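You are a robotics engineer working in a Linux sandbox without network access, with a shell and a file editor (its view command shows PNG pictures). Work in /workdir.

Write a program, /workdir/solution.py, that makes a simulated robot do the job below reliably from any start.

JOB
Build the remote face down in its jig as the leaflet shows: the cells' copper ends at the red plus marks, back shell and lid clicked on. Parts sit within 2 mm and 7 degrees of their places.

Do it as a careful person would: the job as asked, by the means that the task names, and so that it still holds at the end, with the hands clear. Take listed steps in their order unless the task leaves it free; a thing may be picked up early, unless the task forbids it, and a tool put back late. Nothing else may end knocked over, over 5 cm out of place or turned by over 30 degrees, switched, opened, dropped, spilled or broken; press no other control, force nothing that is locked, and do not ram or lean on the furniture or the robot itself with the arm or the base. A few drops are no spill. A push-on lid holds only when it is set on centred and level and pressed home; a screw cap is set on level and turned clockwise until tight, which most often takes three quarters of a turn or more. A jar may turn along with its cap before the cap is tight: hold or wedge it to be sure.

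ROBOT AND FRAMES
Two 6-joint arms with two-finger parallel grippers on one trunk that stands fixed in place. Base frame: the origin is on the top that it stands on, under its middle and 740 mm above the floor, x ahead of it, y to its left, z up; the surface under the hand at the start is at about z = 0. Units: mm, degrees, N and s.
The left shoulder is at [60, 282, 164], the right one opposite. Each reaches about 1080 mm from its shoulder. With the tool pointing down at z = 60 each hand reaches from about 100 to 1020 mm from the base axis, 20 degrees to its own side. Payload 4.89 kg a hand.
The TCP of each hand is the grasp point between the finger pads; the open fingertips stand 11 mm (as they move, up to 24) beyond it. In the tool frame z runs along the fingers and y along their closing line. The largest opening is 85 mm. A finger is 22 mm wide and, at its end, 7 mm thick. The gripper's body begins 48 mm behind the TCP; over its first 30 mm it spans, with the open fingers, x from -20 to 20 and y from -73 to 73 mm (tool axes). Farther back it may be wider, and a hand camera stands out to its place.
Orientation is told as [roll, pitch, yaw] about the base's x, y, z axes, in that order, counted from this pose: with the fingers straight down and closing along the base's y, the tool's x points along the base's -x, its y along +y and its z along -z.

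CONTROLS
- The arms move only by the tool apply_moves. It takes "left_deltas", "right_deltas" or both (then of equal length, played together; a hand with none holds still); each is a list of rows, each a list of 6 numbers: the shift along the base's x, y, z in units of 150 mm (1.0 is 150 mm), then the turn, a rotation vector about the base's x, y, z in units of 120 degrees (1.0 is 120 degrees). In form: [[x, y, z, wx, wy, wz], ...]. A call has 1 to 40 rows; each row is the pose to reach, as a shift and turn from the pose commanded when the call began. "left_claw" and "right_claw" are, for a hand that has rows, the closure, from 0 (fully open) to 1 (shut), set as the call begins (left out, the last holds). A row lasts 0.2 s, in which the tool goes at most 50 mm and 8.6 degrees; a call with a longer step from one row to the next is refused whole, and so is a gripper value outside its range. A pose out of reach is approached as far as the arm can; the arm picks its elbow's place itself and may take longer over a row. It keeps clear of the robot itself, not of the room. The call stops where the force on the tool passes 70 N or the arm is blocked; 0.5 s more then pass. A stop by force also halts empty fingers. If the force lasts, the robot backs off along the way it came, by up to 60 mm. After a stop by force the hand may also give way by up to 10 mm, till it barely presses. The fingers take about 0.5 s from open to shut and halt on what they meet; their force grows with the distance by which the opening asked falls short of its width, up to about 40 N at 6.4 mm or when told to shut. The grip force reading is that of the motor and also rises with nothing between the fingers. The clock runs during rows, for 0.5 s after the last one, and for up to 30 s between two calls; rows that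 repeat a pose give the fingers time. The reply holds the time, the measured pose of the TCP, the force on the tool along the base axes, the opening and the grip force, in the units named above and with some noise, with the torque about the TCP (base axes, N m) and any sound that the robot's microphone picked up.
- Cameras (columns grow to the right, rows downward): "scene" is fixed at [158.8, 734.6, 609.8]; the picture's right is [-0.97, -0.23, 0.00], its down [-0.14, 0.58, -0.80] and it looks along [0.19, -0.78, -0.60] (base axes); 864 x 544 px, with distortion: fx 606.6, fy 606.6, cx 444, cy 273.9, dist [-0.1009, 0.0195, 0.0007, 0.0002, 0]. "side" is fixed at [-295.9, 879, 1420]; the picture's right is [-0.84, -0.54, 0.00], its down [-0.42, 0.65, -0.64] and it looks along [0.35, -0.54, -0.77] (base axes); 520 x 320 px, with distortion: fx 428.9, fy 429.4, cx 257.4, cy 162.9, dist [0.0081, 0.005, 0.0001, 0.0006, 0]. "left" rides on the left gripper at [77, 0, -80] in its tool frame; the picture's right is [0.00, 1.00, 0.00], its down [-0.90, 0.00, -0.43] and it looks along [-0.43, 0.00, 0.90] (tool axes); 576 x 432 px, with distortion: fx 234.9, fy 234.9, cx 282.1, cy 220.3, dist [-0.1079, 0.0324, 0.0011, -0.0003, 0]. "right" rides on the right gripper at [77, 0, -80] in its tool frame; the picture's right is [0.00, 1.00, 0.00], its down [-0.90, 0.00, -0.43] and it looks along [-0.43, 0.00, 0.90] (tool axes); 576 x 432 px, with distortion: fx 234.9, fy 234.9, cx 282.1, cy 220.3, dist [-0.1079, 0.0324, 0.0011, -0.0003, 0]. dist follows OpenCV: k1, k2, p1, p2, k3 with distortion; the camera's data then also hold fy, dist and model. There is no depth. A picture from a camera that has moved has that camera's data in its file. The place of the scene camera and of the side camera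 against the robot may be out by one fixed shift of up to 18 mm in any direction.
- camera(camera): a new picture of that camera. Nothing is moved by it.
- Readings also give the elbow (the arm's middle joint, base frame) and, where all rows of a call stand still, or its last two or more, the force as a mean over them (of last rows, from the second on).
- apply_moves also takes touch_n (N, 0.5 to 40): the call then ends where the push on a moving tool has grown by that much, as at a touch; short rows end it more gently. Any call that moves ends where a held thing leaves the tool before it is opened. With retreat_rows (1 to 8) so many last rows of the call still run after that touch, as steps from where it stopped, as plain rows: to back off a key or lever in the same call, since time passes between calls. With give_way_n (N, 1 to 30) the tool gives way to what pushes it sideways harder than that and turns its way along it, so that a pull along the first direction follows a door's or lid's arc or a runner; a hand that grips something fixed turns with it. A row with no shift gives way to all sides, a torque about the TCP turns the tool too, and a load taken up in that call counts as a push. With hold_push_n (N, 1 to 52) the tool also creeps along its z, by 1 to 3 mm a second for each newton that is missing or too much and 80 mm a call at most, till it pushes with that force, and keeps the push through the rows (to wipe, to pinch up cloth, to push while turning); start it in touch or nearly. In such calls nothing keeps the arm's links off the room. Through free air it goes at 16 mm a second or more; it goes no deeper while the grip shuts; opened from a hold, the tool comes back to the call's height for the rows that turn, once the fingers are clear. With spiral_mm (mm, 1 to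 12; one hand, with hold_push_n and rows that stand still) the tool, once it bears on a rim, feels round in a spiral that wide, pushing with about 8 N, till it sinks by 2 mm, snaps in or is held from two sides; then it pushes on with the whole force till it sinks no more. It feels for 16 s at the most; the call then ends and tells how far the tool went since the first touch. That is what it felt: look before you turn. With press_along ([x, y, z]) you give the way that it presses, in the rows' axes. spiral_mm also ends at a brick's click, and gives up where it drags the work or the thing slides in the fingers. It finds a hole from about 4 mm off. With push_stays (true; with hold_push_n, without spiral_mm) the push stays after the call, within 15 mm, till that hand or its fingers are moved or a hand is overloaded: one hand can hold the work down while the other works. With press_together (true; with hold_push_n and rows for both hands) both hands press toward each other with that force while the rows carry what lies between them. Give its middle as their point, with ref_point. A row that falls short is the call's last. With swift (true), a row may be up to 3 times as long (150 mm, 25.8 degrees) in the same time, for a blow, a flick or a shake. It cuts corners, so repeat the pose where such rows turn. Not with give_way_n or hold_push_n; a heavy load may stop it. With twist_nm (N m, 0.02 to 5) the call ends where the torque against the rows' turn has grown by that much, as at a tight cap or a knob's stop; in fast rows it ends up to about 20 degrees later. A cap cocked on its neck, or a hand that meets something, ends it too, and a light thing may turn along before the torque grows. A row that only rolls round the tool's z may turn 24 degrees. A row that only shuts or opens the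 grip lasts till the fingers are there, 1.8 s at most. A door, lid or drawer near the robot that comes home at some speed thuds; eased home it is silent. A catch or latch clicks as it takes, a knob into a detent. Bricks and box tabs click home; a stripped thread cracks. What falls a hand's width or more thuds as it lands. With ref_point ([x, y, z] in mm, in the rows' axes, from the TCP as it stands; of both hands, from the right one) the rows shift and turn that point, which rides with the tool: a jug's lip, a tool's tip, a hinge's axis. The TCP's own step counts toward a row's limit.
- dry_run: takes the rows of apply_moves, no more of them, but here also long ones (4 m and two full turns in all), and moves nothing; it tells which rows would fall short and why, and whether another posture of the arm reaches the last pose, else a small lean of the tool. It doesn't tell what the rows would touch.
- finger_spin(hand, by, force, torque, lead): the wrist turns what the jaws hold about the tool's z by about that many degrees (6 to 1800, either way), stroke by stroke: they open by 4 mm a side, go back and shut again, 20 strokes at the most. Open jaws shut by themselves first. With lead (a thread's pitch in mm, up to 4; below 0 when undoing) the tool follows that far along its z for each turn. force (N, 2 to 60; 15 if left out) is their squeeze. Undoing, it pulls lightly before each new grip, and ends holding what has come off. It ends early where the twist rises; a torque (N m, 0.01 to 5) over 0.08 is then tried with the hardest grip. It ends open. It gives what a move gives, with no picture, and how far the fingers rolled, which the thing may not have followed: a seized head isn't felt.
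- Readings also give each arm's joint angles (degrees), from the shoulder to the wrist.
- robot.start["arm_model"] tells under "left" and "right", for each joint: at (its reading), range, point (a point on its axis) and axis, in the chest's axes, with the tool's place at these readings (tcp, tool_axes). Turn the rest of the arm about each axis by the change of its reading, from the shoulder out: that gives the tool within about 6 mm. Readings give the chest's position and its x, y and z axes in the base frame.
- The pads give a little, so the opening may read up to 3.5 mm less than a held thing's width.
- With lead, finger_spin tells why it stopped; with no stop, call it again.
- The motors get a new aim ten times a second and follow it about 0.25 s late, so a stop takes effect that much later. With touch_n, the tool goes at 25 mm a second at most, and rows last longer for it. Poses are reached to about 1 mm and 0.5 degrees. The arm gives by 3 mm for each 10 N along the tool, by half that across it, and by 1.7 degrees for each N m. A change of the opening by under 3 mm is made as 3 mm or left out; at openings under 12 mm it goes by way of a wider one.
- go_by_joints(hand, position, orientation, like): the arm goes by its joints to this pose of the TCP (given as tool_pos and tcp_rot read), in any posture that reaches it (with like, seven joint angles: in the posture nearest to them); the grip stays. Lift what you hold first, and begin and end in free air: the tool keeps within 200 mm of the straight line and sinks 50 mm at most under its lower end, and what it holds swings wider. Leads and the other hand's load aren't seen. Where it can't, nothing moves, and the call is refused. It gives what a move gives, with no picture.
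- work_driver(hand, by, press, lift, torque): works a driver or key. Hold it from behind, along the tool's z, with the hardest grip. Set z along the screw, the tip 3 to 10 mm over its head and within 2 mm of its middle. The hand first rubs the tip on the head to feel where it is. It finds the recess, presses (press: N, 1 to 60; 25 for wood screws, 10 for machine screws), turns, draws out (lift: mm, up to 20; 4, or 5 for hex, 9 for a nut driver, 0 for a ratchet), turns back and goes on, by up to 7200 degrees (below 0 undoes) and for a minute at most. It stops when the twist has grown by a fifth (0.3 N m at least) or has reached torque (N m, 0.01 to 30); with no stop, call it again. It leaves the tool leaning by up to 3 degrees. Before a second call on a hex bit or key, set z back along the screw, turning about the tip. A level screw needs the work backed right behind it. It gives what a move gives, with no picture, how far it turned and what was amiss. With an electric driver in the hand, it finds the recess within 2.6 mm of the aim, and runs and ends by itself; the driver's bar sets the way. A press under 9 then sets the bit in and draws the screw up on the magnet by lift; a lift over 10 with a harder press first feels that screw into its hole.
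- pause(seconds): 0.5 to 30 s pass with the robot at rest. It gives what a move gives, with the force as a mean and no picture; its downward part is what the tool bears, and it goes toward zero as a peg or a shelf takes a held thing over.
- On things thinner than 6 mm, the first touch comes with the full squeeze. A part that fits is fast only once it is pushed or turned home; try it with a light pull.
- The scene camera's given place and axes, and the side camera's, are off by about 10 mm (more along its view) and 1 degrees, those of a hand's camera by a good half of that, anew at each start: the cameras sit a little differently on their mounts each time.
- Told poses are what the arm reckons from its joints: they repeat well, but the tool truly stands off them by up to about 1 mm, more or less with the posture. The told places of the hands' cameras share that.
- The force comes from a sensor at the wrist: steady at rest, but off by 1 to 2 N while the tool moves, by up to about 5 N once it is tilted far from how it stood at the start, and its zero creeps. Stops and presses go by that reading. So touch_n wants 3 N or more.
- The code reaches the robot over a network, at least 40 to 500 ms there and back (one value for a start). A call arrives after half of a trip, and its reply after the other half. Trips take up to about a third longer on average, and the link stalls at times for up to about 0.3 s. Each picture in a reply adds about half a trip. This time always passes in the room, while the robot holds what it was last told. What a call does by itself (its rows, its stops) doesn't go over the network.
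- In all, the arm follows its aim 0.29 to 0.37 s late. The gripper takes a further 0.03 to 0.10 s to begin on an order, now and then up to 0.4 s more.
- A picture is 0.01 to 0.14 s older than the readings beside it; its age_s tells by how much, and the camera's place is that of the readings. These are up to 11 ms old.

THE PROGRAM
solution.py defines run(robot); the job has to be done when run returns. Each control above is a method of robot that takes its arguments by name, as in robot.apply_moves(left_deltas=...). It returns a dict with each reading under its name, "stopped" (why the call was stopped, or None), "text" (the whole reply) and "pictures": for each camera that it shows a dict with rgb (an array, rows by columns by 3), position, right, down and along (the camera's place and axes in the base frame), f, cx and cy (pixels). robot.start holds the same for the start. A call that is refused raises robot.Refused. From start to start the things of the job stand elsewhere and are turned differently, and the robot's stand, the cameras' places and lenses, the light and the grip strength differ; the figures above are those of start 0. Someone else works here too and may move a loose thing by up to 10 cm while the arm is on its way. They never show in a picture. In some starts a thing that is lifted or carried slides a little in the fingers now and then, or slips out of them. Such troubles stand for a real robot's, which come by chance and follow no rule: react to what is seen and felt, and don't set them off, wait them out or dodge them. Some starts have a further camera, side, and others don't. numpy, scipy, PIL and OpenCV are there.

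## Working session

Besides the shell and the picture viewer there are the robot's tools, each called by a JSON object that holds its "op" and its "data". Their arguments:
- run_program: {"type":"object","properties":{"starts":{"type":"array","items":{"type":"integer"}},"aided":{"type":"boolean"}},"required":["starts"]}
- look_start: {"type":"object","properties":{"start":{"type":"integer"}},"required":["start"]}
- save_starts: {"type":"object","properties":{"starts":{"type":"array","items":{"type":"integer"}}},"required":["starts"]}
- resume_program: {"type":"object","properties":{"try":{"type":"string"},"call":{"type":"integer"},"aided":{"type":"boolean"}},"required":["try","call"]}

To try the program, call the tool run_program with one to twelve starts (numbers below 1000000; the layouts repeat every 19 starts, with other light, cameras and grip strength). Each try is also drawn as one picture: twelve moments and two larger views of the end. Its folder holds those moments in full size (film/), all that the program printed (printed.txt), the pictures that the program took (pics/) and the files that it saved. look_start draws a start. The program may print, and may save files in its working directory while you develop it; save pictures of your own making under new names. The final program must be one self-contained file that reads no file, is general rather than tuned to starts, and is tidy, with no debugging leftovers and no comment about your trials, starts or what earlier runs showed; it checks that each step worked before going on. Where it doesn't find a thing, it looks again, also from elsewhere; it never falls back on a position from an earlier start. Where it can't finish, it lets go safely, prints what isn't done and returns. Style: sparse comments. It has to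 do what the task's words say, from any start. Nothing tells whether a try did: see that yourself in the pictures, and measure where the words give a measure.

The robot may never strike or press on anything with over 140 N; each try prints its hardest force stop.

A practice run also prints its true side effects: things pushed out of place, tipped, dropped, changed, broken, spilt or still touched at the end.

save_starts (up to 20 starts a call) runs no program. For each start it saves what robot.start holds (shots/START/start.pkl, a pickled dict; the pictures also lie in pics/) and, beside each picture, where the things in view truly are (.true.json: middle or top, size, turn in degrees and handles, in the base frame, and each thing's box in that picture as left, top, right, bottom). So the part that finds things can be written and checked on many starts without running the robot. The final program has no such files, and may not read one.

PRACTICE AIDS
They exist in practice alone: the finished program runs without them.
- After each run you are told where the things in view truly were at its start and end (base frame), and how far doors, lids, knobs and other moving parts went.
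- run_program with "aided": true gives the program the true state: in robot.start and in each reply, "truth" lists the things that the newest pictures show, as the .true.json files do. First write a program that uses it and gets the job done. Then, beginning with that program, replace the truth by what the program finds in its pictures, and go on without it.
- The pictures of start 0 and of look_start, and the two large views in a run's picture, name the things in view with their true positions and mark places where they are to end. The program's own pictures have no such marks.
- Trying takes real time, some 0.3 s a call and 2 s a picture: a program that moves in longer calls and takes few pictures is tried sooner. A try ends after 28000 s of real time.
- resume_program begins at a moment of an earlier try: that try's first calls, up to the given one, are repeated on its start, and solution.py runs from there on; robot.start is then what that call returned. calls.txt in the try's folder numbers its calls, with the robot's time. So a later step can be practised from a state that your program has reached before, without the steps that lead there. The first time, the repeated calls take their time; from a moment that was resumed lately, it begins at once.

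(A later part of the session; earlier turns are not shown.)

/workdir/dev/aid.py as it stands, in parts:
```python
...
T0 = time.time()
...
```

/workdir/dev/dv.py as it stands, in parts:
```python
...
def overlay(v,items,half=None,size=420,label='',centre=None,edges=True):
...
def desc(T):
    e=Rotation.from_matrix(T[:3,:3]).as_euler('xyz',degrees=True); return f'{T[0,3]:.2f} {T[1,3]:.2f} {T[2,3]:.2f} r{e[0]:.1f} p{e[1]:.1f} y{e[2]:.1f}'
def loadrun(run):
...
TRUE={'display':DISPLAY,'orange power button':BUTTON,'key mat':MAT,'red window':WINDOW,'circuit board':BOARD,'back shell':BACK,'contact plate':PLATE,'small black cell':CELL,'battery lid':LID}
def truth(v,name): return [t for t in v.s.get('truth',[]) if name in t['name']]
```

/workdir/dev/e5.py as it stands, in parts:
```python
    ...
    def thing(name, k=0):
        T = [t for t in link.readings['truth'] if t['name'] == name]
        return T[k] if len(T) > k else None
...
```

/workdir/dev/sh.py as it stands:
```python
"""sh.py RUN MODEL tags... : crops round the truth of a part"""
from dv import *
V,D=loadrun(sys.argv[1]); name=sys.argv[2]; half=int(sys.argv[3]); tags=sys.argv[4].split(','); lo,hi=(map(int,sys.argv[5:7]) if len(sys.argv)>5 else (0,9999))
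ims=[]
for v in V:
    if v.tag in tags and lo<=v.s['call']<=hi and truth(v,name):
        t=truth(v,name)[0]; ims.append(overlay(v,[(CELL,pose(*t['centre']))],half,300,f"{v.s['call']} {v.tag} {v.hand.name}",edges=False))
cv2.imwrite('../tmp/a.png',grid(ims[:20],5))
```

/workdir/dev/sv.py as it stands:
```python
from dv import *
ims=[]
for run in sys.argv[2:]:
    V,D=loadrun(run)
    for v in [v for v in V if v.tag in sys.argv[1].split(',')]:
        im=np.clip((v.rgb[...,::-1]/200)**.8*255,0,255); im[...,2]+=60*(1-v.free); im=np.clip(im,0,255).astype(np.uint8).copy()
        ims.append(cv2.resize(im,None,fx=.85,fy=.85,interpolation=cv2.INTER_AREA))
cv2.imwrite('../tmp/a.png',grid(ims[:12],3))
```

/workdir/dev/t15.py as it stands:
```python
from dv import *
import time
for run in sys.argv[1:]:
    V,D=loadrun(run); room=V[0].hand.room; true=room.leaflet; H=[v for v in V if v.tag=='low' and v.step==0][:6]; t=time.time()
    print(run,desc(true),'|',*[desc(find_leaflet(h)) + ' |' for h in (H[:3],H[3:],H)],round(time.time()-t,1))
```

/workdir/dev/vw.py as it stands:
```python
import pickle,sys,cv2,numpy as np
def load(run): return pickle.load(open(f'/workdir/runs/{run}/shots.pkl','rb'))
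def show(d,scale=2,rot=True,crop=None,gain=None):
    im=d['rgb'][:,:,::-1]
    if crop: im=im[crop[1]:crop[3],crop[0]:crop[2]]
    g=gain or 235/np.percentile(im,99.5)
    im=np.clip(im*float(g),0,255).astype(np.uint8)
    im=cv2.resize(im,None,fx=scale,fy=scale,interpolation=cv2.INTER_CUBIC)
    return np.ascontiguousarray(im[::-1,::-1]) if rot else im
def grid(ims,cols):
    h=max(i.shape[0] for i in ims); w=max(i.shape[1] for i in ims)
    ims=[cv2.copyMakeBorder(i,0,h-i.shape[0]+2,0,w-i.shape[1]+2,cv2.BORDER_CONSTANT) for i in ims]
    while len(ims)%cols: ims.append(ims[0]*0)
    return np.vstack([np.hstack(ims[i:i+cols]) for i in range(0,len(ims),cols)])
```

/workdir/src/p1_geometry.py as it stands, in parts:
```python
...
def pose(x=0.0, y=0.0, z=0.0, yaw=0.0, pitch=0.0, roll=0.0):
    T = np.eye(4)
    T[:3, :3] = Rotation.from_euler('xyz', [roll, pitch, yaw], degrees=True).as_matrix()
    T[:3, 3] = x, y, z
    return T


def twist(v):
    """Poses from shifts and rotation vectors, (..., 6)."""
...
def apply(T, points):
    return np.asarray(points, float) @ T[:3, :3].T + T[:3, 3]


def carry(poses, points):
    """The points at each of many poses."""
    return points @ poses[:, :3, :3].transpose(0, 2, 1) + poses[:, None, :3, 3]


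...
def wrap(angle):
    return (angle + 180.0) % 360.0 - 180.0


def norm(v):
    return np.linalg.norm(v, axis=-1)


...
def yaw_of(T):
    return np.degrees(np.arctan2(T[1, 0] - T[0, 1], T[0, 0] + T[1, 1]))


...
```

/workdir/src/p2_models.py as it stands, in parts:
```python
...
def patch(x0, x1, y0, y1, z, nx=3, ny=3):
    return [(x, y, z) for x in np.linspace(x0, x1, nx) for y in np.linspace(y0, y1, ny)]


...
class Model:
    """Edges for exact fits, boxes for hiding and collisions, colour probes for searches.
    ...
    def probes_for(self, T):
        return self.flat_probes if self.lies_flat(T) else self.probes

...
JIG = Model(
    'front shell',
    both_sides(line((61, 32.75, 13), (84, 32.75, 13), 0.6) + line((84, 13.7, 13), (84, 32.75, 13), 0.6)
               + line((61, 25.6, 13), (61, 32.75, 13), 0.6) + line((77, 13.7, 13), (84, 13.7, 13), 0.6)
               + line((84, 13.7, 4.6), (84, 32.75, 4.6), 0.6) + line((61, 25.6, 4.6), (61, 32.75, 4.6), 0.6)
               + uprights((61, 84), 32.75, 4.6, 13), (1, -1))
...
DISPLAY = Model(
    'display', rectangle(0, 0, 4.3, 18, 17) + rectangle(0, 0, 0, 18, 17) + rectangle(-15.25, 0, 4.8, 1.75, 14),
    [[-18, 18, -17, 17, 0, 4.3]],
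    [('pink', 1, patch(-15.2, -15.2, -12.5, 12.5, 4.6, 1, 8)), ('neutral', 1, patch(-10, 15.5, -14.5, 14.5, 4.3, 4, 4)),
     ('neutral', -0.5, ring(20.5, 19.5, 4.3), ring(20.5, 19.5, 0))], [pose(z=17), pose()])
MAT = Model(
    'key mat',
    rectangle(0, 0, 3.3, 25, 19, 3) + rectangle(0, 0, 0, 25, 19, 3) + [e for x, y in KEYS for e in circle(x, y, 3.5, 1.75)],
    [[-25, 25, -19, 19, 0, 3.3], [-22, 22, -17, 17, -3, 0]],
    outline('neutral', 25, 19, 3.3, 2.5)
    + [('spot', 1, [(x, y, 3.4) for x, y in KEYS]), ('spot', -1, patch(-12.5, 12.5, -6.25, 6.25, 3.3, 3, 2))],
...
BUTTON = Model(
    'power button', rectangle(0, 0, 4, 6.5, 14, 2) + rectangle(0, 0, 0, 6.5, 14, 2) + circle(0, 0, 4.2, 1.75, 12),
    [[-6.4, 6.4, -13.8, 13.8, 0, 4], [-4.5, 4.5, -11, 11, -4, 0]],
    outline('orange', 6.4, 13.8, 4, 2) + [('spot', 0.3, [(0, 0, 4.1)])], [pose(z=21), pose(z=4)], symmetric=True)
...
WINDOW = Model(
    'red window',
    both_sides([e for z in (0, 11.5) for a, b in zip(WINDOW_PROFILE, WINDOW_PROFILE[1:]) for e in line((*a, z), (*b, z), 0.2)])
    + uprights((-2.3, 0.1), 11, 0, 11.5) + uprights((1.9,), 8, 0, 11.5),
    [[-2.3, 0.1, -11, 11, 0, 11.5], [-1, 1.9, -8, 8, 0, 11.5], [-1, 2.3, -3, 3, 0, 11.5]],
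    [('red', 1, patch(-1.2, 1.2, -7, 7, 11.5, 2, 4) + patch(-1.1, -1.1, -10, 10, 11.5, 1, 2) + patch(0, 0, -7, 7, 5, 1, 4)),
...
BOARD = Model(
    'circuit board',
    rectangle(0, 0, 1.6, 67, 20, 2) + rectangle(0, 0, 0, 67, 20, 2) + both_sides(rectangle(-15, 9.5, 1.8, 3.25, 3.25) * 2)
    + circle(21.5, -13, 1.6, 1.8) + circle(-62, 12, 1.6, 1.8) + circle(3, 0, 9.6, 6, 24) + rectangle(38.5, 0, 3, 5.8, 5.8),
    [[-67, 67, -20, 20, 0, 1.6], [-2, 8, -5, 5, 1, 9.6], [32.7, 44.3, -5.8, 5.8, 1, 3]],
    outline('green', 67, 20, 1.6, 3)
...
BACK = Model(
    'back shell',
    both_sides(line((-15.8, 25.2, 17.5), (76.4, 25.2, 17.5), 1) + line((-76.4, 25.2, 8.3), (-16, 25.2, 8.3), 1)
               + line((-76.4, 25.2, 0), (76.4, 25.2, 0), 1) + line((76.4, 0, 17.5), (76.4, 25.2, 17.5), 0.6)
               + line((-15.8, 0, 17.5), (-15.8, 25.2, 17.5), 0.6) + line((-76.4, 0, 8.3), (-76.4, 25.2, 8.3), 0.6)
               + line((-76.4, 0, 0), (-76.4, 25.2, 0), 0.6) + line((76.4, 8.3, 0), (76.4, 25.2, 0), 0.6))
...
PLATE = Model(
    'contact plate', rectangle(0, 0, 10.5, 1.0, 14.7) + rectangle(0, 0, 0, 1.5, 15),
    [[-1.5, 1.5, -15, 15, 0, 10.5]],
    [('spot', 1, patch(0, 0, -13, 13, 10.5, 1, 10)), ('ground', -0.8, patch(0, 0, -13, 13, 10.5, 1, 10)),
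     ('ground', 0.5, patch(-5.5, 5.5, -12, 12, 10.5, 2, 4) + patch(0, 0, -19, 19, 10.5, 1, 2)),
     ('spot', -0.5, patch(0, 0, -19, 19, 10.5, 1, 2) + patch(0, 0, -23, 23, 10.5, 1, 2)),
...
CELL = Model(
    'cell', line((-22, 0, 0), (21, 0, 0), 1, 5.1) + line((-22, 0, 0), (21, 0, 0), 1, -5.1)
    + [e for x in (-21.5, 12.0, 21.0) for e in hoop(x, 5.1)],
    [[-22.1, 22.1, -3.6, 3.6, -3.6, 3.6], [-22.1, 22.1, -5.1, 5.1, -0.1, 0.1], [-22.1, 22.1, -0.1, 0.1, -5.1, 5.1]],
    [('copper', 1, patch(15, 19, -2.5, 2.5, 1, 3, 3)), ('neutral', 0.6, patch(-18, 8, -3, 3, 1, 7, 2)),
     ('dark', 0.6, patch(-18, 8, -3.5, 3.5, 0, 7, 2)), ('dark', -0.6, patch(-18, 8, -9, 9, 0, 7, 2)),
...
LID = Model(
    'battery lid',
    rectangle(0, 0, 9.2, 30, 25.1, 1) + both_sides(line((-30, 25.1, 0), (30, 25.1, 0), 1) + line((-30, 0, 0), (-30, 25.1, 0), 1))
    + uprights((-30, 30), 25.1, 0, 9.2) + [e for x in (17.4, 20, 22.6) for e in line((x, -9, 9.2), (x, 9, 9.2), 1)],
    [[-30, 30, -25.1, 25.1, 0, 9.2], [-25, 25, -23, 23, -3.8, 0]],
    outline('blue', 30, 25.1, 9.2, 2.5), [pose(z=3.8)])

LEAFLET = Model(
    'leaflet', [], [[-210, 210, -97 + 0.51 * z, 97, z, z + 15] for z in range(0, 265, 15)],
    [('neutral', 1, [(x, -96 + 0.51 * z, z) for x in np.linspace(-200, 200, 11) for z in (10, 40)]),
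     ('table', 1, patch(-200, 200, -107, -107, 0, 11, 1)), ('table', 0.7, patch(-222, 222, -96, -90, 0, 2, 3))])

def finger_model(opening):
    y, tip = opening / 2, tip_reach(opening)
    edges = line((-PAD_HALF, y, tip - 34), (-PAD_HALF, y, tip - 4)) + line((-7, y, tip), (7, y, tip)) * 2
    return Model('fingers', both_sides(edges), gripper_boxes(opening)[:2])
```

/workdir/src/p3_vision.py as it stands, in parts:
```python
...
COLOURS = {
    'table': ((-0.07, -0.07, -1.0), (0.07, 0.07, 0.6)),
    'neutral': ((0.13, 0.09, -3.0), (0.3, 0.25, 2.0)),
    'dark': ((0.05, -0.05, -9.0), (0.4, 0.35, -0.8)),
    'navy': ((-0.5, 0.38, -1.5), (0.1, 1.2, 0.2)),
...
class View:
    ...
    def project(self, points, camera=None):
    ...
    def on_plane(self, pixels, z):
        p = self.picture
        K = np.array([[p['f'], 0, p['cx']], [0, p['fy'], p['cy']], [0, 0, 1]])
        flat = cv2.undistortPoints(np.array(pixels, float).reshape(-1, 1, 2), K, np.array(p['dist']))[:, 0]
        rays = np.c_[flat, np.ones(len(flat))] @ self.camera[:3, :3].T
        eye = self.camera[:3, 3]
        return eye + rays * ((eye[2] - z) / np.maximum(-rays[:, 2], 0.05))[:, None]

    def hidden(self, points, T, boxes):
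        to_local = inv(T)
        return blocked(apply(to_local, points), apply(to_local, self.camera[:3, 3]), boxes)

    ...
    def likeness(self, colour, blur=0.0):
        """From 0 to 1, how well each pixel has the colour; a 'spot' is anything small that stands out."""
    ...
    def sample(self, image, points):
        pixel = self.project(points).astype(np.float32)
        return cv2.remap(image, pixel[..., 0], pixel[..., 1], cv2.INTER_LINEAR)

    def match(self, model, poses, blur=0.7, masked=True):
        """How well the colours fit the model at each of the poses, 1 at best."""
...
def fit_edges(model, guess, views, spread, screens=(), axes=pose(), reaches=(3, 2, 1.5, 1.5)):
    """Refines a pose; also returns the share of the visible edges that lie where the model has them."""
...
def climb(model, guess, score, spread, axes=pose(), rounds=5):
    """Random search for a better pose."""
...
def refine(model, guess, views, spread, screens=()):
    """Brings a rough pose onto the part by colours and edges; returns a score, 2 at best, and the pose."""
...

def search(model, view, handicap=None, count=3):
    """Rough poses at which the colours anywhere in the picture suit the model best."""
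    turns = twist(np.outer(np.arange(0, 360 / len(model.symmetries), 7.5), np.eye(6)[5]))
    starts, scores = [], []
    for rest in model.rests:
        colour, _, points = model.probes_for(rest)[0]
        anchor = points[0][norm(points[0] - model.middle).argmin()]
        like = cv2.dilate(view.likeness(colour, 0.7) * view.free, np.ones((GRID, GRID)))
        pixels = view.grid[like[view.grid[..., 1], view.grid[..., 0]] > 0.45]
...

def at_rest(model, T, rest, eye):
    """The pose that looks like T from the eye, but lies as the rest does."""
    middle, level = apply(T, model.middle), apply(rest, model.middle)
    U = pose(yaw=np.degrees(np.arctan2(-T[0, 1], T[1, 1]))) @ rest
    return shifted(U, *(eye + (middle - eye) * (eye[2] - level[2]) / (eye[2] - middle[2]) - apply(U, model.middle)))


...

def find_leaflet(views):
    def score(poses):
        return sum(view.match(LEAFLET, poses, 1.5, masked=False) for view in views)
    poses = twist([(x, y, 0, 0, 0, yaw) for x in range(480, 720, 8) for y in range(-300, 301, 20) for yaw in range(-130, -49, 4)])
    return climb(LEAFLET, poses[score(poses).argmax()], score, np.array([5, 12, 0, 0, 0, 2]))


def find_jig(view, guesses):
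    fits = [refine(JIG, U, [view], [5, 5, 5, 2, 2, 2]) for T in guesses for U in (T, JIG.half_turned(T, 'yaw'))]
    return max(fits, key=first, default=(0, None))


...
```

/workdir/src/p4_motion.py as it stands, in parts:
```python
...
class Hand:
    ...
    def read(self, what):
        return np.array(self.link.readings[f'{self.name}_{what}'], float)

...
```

View /workdir/tmp/a.png

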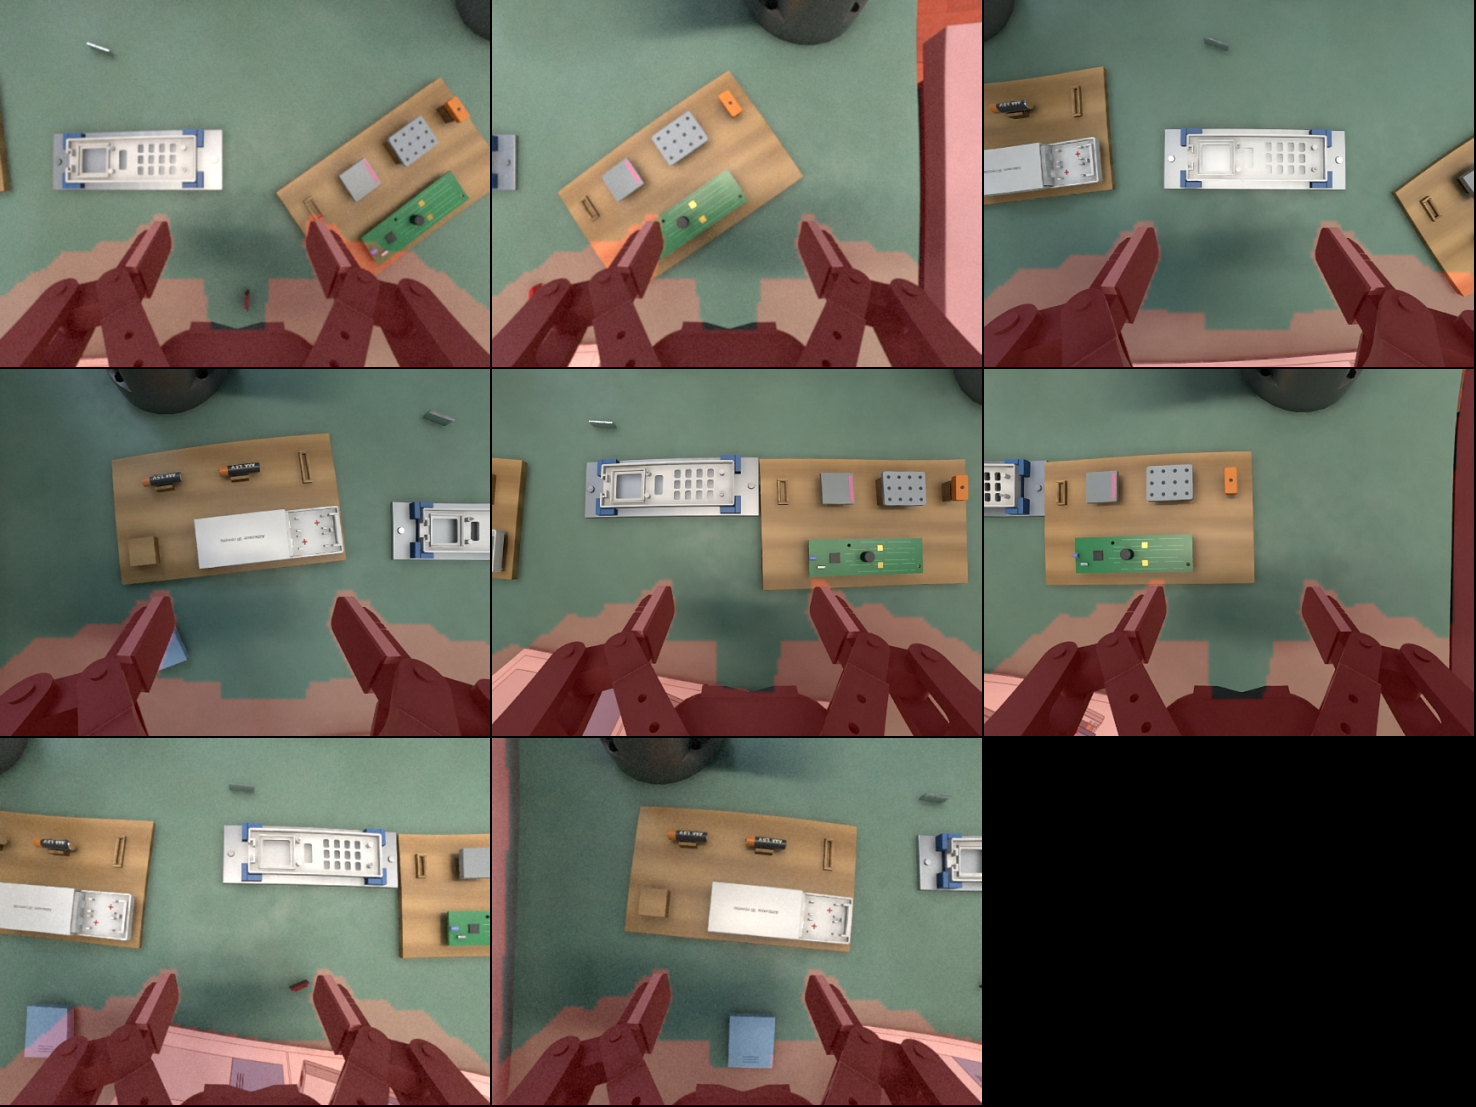

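```bash
cd /workdir/dev && python sv.py low 013_start9 013_start12
```

```text
(no output)
```

View /workdir/tmp/a.png

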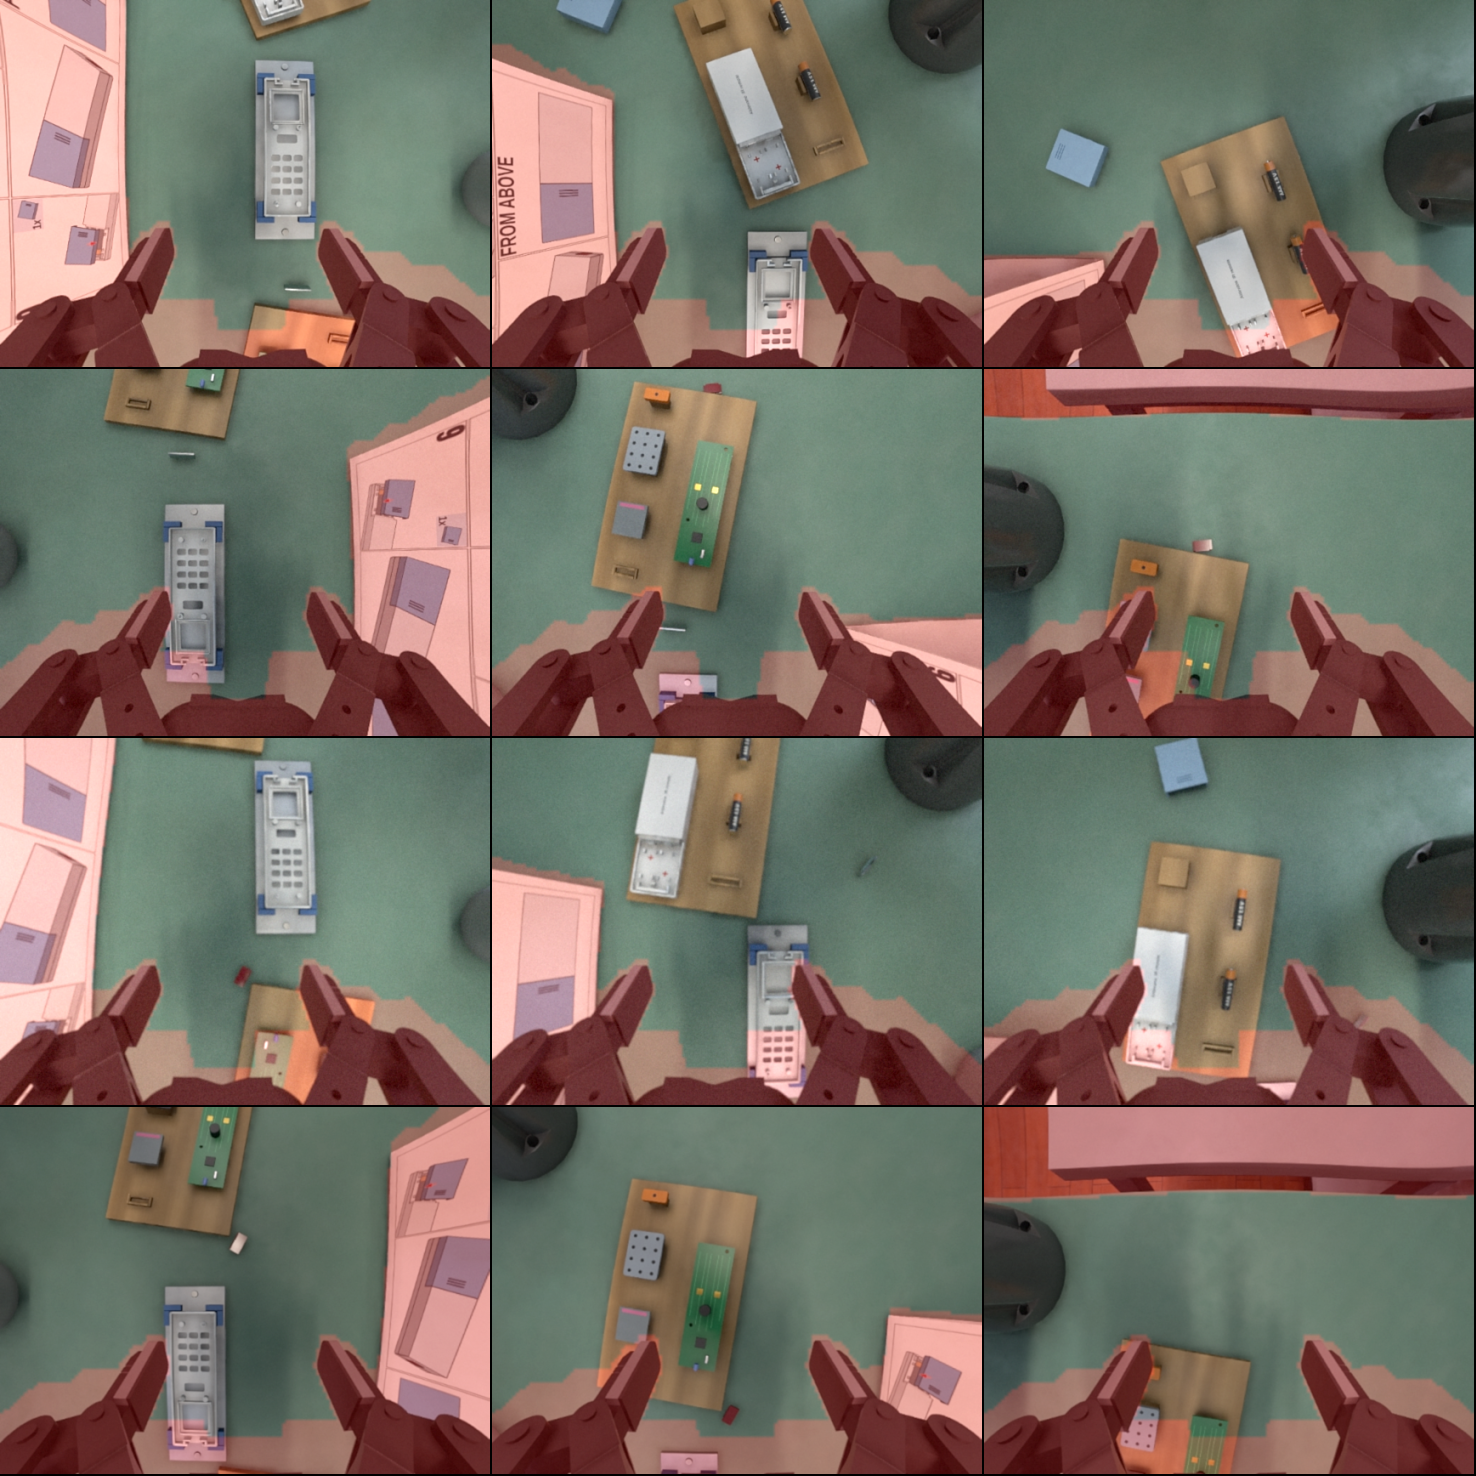

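```bash
cd /workdir/dev && cat > t17.py <<'E'
from dv import *
for run in sys.argv[1:]:
    V,D=loadrun(run); room=V[0].hand.room; T=room.leaflet; H=[v for v in V if v.tag in('low','high') and v.step==0][:8]
    for v in H:
        P=apply(T,LEAFLET.probes[0][2][0])[None]; s=v.sample(v.past_fingers,P)[0]>.9
        if s.sum()>3: print(run,v.tag,s.sum(),np.median(v.sample(v.colours,P)[0][s],0),v.sample(v.likeness('neutral'),P)[0][s].mean().round(2),v.match(LEAFLET,T[None],1.5,False))
E
python t17.py 013_start9 013_start12 011_start0 011_start7 011_start13
```

```text
013_start9 high 10 [0.25 0.09 0.37] 0.83 [0.8]
013_start9 low 15 [0.25 0.08 0.41] 0.73 [0.6]
013_start9 low 10 [0.26 0.08 0.45] 0.75 [0.56]
013_start9 low 10 [0.27 0.08 0.33] 0.72 [0.6]
013_start12 high 6 [0.26 0.08 0.42] 0.8 [0.57]
013_start12 low 14 [0.24 0.1  0.47] 0.92 [0.68]
013_start12 low 6 [0.27 0.08 0.53] 0.85 [0.46]
013_start12 low 14 [0.26 0.09 0.39] 0.84 [0.8]
013_start12 low 4 [0.27 0.07 0.33] 0.59 [0.34]
011_start0 high 4 [0.25 0.08 0.45] 0.9 [0.47]
011_start7 high 6 [0.24 0.09 0.32] 0.98 [0.29]
011_start13 high 5 [0.25 0.09 0.32] 0.94 [0.71]
011_start13 high 7 [0.26 0.07 0.49] 0.8 [0.69]
```

```bash
cd /workdir && python - <<'E'
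import re
p='src/p2_models.py'; s=open(p).read()
old=s[s.index("LEAFLET = Model("):s.index("def finger_model")]
new='''SHEET = [(x, -96 + 0.51 * z, z) for x in np.linspace(-203, 203, 11) for z in (8, 20)]
BEFORE_SHEET = patch(-203, 203, -104, -104, 0, 11, 1) + patch(-218, 218, -100, -92, 0, 2, 3)
LEAFLET = Model(
    'leaflet', [], [[-210, 210, -97 + 0.51 * z, 97, z, z + 15] for z in range(0, 265, 15)],
    [('paper', 1, SHEET), ('table', -1, SHEET), ('table', 1, BEFORE_SHEET), ('paper', -1, BEFORE_SHEET)])


'''
open(p,'w').write(s.replace(old,new))
p='src/p3_vision.py'; s=open(p).read()
s=s.replace("    'dark': (","    'paper': ((0.21, 0.04, 0.15), (0.3, 0.12, 1.0)),\n    'dark': (")
open(p,'w').write(s)
E
cd dev; python t15.py 013_start9 013_start12
```

```text
013_start9 563.00 -90.00 0.00 r0.0 p0.0 y-88.0 | 564.32 -97.15 0.00 r0.0 p0.0 y-88.7 | 562.18 -47.60 0.00 r0.0 p0.0 y-88.4 | 563.02 -58.01 0.00 r0.0 p0.0 y-89.8 | 2.9
013_start12 596.00 -42.00 0.00 r0.0 p0.0 y-95.0 | 584.88 -150.53 0.00 r0.0 p0.0 y-93.9 | 594.80 -39.92 0.00 r0.0 p0.0 y-94.8 | 594.65 -40.36 0.00 r0.0 p0.0 y-94.7 | 2.9
```

```bash
cd /workdir && python - <<'E'
p='src/p3_vision.py'; s=open(p).read()
old=s[s.index("def find_leaflet"):s.index("def find_jig")]
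new='''def find_leaflet(views):
    def score(poses):
        return sum(view.match(LEAFLET, poses, 1.5, masked=False) for view in views)
    poses = twist([(x, y, 0, 0, 0, yaw) for x in range(480, 720, 8) for y in range(-300, 301, 40) for yaw in range(-130, -49, 4)])
    T = poses[score(poses).argmax()]
    for _ in range(3):
        T = climb(LEAFLET, T, score, np.array([80, 4, 0, 0, 0, 1.5]), T)
    return T


'''
open(p,'w').write(s.replace(old,new))
E
cd dev; python t15.py 013_start9 013_start12; python sh.py 011_start0 plate 40 aside,hover,lifted,low,calib; python t16.py plate,cell 011_start0 011_start7 011_start13
```

```text
013_start9 563.00 -90.00 0.00 r0.0 p0.0 y-88.0 | 564.50 -97.49 0.00 r0.0 p0.0 y-88.7 | 560.64 -84.61 0.00 r0.0 p0.0 y-90.7 | 562.80 -92.41 0.00 r0.0 p0.0 y-87.4 | 2.0
013_start12 596.00 -42.00 0.00 r0.0 p0.0 y-95.0 | 585.29 -154.95 0.00 r0.0 p0.0 y-93.5 | 594.73 -39.73 0.00 r0.0 p0.0 y-94.8 | 594.81 -40.75 0.00 r0.0 p0.0 y-94.6 | 1.8
011_start0 contact plate NONE
011_start0 small black cell NONE
start0 cell     1.51/0.74 | 1.56 [  6.9  -2.3 -13.9] z5.1 a-1 t0.0 | 1.52 (1.62) [ 0.2  0.6 -0.4] z18.6 a-0 t0.1 1.0s
011_start7 contact plate NONE
011_start13 contact plate NONE
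start13 cell     1.70/1.68 | 1.75 [1.7 1.1 0.1] z19.1 a0 t0.0 | 1.68 (1.64) [1.6 1.1 0.3] z19.3 a0 t0.1 1.0s
start13 cell     1.67/0.76 | 1.65 [1.  0.5 0.1] z19.1 a0 t0.0 | 1.68 (1.73) [1.2 0.4 0.3] z19.3 a-0 t0.2 1.0s
```

View /workdir/tmp/a.png

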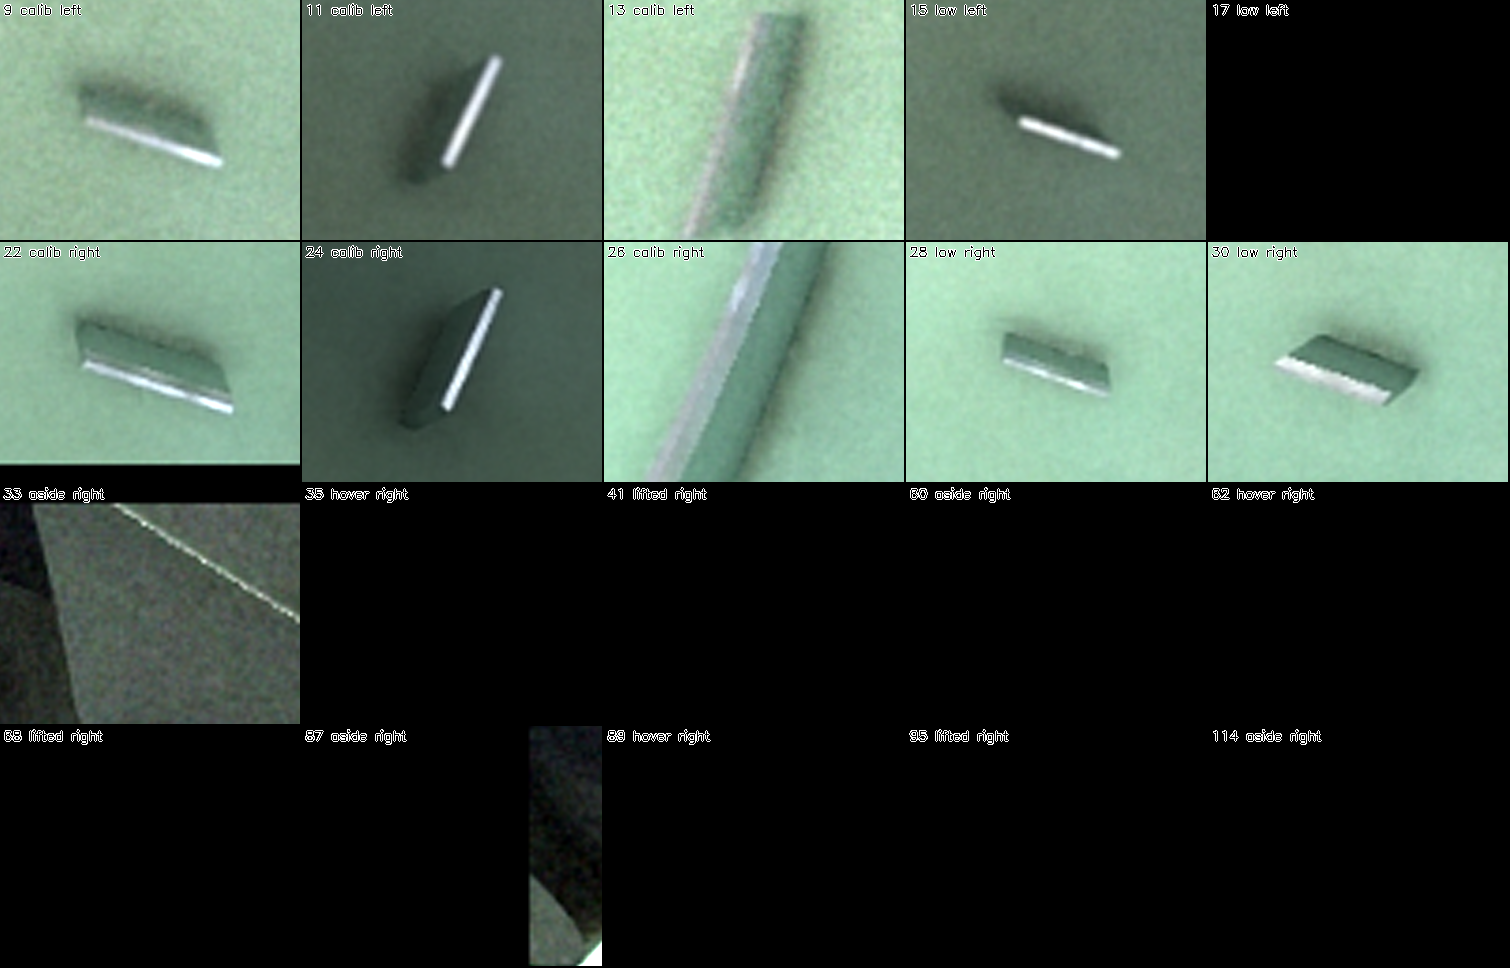

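```bash
cd /workdir/dev && cat > t18.py <<'E'
from dv import *
ims=[]
for run in sys.argv[1:]:
    V,D=loadrun(run)
    for v in V:
        if v.tag in('aside','hover') and v.step==6:
            t=truth(v,'plate')[0]; T=pose(*t['centre'],t['yaw'])@pose(*-PLATE.middle)
            T,q=fit_edges(PLATE,T,[v],[2,2,.3,.3,.3,3])
            ims.append(overlay(v,[(PLATE,T)],90,300,f"{run} {v.tag} {q:.2f} {v.match(PLATE,T[None])[0]:.2f}",edges=False))
            rgb=v.rgb; v.rgb=np.dstack([v.likeness('spot'),v.likeness('ground'),1-v.free])*255
            ims.append(overlay(v,[(PLATE,T)],90,300,'',edges=False)); v.rgb=rgb
            print(run,v.tag,[round(float(np.minimum.reduce([v.sample(v.likeness(c,.7),apply(T,p)[None]) for p in P]).mean()),2) for c,w,P in PLATE.probes],[desc(U) for U in search(PLATE,v)],desc(T))
cv2.imwrite('../tmp/a.png',grid(ims,4))
E
python t18.py 011_start0 011_start7 011_start13 009_start0 009_start7
```

```text
011_start0 aside [0.93, 0.19, 0.83, 0.0, 0.0] ['261.40 54.45 1.50 r-92.1 p90.0 y0.0', '243.10 -119.24 0.00 r0.0 p0.0 y-0.7', '244.24 -88.52 1.50 r-0.6 p90.0 y0.0'] 139.88 -91.15 -0.26 r-0.0 p0.0 y158.8
011_start0 hover [1.0, 0.02, 0.91, 0.16, 0.0] ['139.61 -91.85 0.00 r0.0 p0.0 y158.7', '261.37 -148.61 1.50 r-82.8 p90.0 y0.0', '364.29 -106.79 1.50 r-104.5 p90.0 y0.0'] 140.23 -90.21 -0.25 r-0.0 p-0.0 y159.6
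011_start7 aside [0.98, 0.03, 0.36, 0.0, 0.0] ['297.75 49.61 1.50 r-83.3 p90.0 y0.0', '309.79 29.43 0.00 r0.0 p0.0 y1.7', '258.59 49.44 1.50 r-97.1 p90.0 y0.0'] 344.42 39.79 -0.28 r0.0 p0.1 y-156.2
011_start7 hover [0.99, 0.05, 0.84, 0.08, 0.0] ['257.33 47.73 1.50 r-97.0 p90.0 y0.0', '296.63 48.09 1.50 r-84.2 p90.0 y0.0', '511.55 108.86 1.50 r-3.3 p90.0 y0.0'] 344.59 39.81 -0.26 r0.0 p0.0 y-155.7
011_start13 aside [0.87, 0.3, 0.79, 0.0, 0.0] ['222.18 -214.91 0.00 r0.0 p0.0 y84.5', '237.60 129.77 0.00 r0.0 p0.0 y91.4', '208.02 -99.61 1.50 r-86.0 p90.0 y0.0'] 146.76 -79.51 -0.25 r-0.0 p-0.0 y173.4
011_start13 hover [1.0, 0.0, 0.93, 0.18, 0.01] ['146.74 -81.04 -0.00 r0.0 p0.0 y173.6', '209.58 -98.12 1.50 r-83.9 p90.0 y0.0', '251.10 -97.65 1.50 r-95.7 p90.0 y0.0'] 146.77 -78.80 -0.27 r-0.0 p-0.0 y172.9<sys>:0: UserWarning: Gimbal lock detected. Setting third angle to zero since it is not possible to uniquely determine all angles.
```

View /workdir/tmp/a.png

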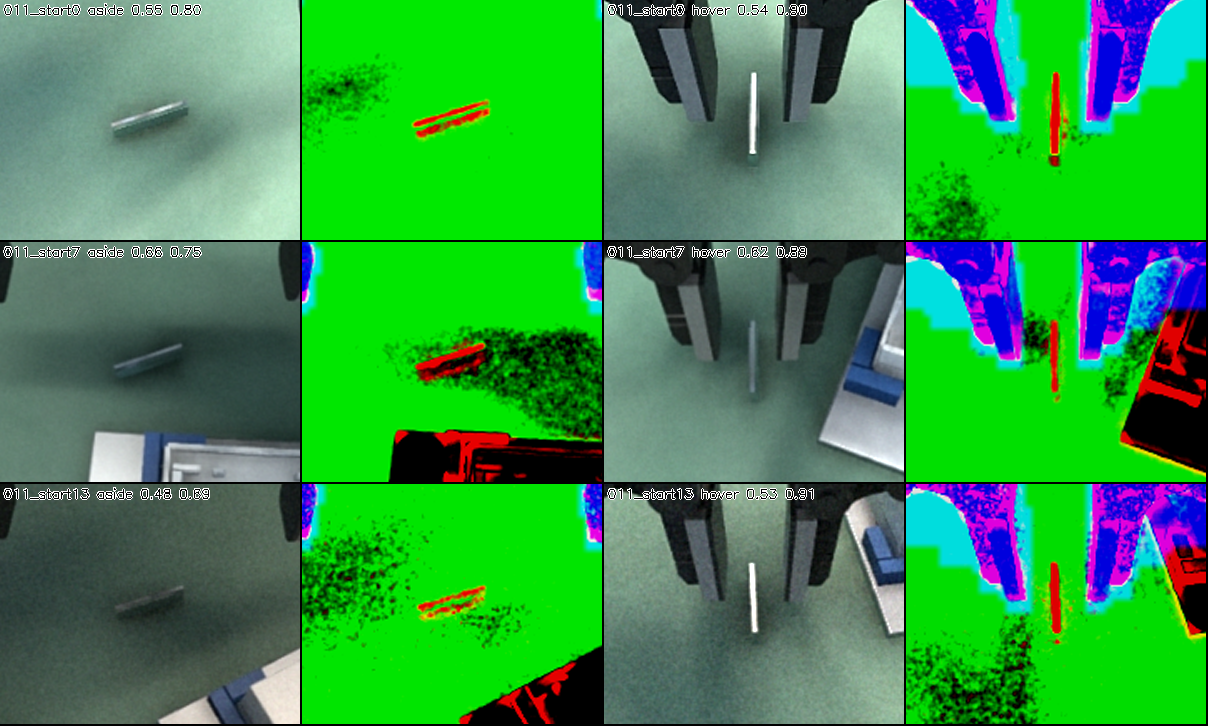

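```bash
cd /workdir && python - <<'E'
p='src/p3_vision.py'; s=open(p).read()
s=s.replace("'table': ((-0.07, -0.07, -1.0), (0.07, 0.07, 0.6)),","'table': ((-0.13, -0.07, -1.2), (0.07, 0.12, 0.6)),")
old=s[s.index("def search("):s.index("def at_rest")]
new='''def search(model, view, where=None, count=3):
    """Rough poses at which the colours anywhere in the picture suit the model best."""
    turns = twist(np.outer(np.arange(0, 360 / len(model.symmetries), 7.5), np.eye(6)[5]))
    starts, scores = [], []
    for rest in model.rests:
        colour, _, points = model.probes_for(rest)[0]
        anchor = points[0][norm(points[0] - model.middle).argmin()]
        like = view.likeness(colour, 0.7) * view.free
        pixels = np.argwhere(like > 0.45)
        if not len(pixels):
            continue
        pixels = pixels[np.argsort(-view.likeness(colour, 1.5)[tuple(pixels.T)])]
        seeds, spacing = thinned(view.on_plane(pixels[:, ::-1], apply(rest, anchor)[2]), 2.0), 2.0
        seeds = seeds[where(seeds)] if where else seeds
        while len(seeds) * len(turns) > 30000:
            spacing *= 1.2
            seeds = thinned(seeds, spacing)
        if len(seeds):
            poses = np.repeat((turns @ rest)[None], len(seeds), 0)
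            poses[..., :3, 3] += seeds[:, None] - carry(turns @ rest, anchor[None])[:, 0]
            starts.append(poses.reshape(-1, 4, 4))
            scores.append(view.match(model, starts[-1], 1.5))
    if not starts:
        return []
    starts, scores, found = np.concatenate(starts), np.concatenate(scores), []
    while len(found) < count and scores.max() > 0.2:
        best = scores.argmax()
        found.append(climb(model, starts[best], lambda poses: view.match(model, poses), np.array([4, 4, 0, 0, 0, 4]), rounds=4))
        pixels = view.project(carry(starts, model.middle[None])[:, 0])
        scores[norm(pixels - pixels[best]) < 0.6 * norm(view.project(apply(found[-1], model.corners)) - pixels[best]).max()] = 0
    return found


def recognise(model, views, others, misses=(), guesses=()):
    """The likeliest pose of a part in any of the views, as (score, pose).

    Places where other things are known to be, or where it was looked for in vain, count for less.
    """
    fits = []
    for view in views:
        def covered(points, things=others, margin=4):
            bounds = [(T, np.c_[thing.low - margin, thing.high + margin].reshape(1, 6)) for thing, T in things]
            return np.sum([view.hidden(points, *bound) for bound in bounds] + [np.zeros(len(points))], 0) > 0
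        twins = [thing for thing in others if thing[0] is model]
        for T in [*guesses, *search(model, view, lambda p: ~covered(p)), *search(model, view, covered, 1)]:
            score, T = refine(model, T, [view], [2, 2, 3, 2, 2, 3])
            middle = apply(T, model.middle)[None]
            doubt = 0.4 * covered(middle)[0] + 2 * covered(middle, twins, 0)[0] + 0.3 * sum(norm(middle[0] - p) < 15 for p in misses)
            fits.append((score - doubt, T))
    return max(fits, key=first, default=(0, None))


'''
s=s.replace(old,new)
s=s.replace('''def search(''','''def thinned(points, spacing):
    return points[np.sort(np.unique(np.round(points[:, :2] / spacing) @ [1, 1e5], return_index=True)[1])]


def search(''')
open(p,'w').write(s)
E
cd dev; cat > t13.py <<'E'
"""global search on the survey views"""
from dv import *
import time
ORDER=[BACK,BOARD,LID,MAT,DISPLAY,BUTTON,CELL,CELL,WINDOW,PLATE]; NAME={m:n for n,m in TRUE.items()}
for run in sys.argv[1:]:
    V,D=loadrun(run); S=[v for v in V if v.tag=='low' and v.step==0][:8]; K={}
    for v in V[:16]:
        for t in v.s['truth']:
            if v.tag in('low','high','calib'): K[t['name'],tuple(np.round(np.array(t['centre'])/5))]=t
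    out=[];t0=time.time(); others=[(JIG,D['jig']['left'])]
    for M in ORDER:
        n=NAME[M]; s,T=recognise(M,S,others)
        tr=[t for (k,_),t in K.items() if k==n]
        t=min(tr,key=lambda t:norm(apply(T,M.middle)[:2]-t['centre'][:2])); d=norm(apply(T,M.middle)[:2]-t['centre'][:2])
        s2,T2=recognise(M,S,others+[(M,T)]) if len(sys.argv)<4 else (0,0)
        out.append(f"{n.split()[-1]} {s:.2f}/{s2:.2f} d{d:.0f} a{wrap(yaw_of(T)-t['yaw']):.0f}"+(f" !!{apply(T,M.middle).round()}" if d>22 else ''))
        others.append((M,T))
    print(run,f'{time.time()-t0:.0f}s',' | '.join(out))
E
(python t13.py 013_start9 013_start12 & python t13.py 011_start0 011_start7 011_start10 011_start13; wait)
```

```text
011_start0 22s shell 1.86/0.00 d1 a-0 | board 1.80/0.00 d1 a0 | lid 1.28/0.00 d0 a0 | mat 1.84/0.00 d1 a-180 | display 1.55/0.00 d6 a1 | button 1.83/0.00 d1 a-178 | cell 1.68/0.00 d19 a2 | cell 1.59/0.00 d1 a-0 | window 1.16/0.00 d201 a-142 !![288. 221.  18.] | plate 1.69/0.00 d5 a-1
011_start7 20s shell 1.84/0.00 d0 a0 | board 1.81/0.00 d2 a-0 | lid 0.12/0.00 d410 a-103 !![ 281. -108.    8.] | mat 1.88/0.00 d1 a180 | display 1.78/0.00 d1 a-0 | button 1.77/0.00 d1 a-176 | cell 1.34/0.00 d10 a3 | cell 1.32/0.00 d1 a1 | window 0.99/0.00 d1 a-1 | plate 1.93/0.00 d0 a180
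011_start10 23s shell 1.74/0.00 d0 a-1 | board 1.82/0.00 d1 a-0 | lid 0.05/0.00 d416 a128 !![ 281. -111.   11.] | mat 1.92/0.00 d2 a-180 | display 1.77/0.00 d3 a-1 | button 1.90/0.00 d1 a179 | cell 1.41/0.00 d20 a2 | cell 1.41/0.00 d3 a-0 | window 1.72/0.00 d5 a-0 | plate 1.54/0.00 d2 a-0
011_start13 29s shell 1.88/0.00 d1 a0 | board 1.78/0.00 d2 a-1 | lid 1.85/0.00 d0 a-0 | mat 1.85/0.00 d4 a179 | display 1.64/0.00 d7 a0 | button 1.86/0.00 d3 a180 | cell 1.42/0.00 d5 a3 | cell 1.35/0.00 d13 a-0 | window 1.86/0.00 d2 a2 | plate 1.80/0.00 d1 a-0
013_start9 59s shell 1.85/1.10 d0 a-1 | board 1.73/-0.67 d1 a0 | lid 1.87/0.60 d1 a0 | mat 1.76/0.76 d1 a-180 | display 1.74/0.79 d3 a1 | button 1.81/1.08 d1 a-180 | cell 1.56/1.54 d8 a3 | cell 1.54/1.38 d1 a-0 | window 1.46/1.23 d1 a154 | plate 1.73/1.33 d0 a0
013_start12 63s shell 1.71/1.13 d1 a-0 | board 1.71/0.03 d1 a0 | lid 1.69/-0.75 d1 a-0 | mat 1.83/0.78 d0 a-180 | display 1.72/-0.76 d2 a1 | button 1.65/1.03 d2 a-180 | cell 1.50/1.46 d0 a0 | cell 1.46/1.04 d3 a-1 | window 1.70/1.30 d1 a55 | plate 1.12/1.08 d165 a38 !![ 327. -311.    4.]
```

```bash
cd /workdir/dev && cat > t19.py <<'E'
from dv import *
V,D=loadrun('013_start12'); ims=[]
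t=[t for v in V[:16] for t in truth(v,'plate')][0]; T0=pose(*t['centre'],t['yaw'])@pose(*-PLATE.middle)
for v in V[:16]:
    c=v.project(T0[:3,3])
    if not(10<c[0]<566 and 10<c[1]<420): continue
    s,T=refine(PLATE,T0,[v],[2,2,1,1,1,3])
    ims.append(overlay(v,[(PLATE,T)],50,300,f"{v.tag} {s:.2f} {v.match(PLATE,T[None])[0]:.2f}",edges=False))
    print(v.tag,[round(float(np.minimum.reduce([v.sample(v.likeness(c,.7),apply(T,p)[None]) for p in P]).mean()),2) for c,w,P in PLATE.probes],desc(T))
    rgb=v.rgb; v.rgb=np.dstack([v.likeness('spot'),v.likeness('ground'),1-v.free])*255
    ims.append(overlay(v,[(PLATE,T)],50,300,'',edges=False)); v.rgb=rgb
cv2.imwrite('../tmp/a.png',grid(ims,4))
E
python t19.py
```

```text
high [0.33, 0.8, 1.0, 0.03, 0.0] 165.80 -269.95 -0.92 r0.7 p4.5 y-46.8
calib [0.7, 0.95, 1.0, 0.01, 0.0] 165.93 -270.24 -0.22 r-1.1 p1.2 y-42.5
calib [0.61, 0.0, 0.13, 0.05, 0.07] 168.00 -270.00 -0.25 r0.0 p0.0 y-42.0
low [0.73, 0.84, 1.0, 0.02, 0.0] 167.58 -269.84 -0.12 r0.3 p1.1 y-41.2
low [0.32, 0.35, 0.63, 0.04, 0.05] 168.00 -270.00 -0.25 r0.0 p0.0 y-42.0
calib [0.77, 1.0, 1.0, 0.01, 0.0] 168.27 -269.36 0.81 r-0.5 p0.4 y-42.2
calib [0.19, 0.14, 0.5, 0.15, 0.08] 168.00 -270.00 -0.25 r0.0 p0.0 y-42.0
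```

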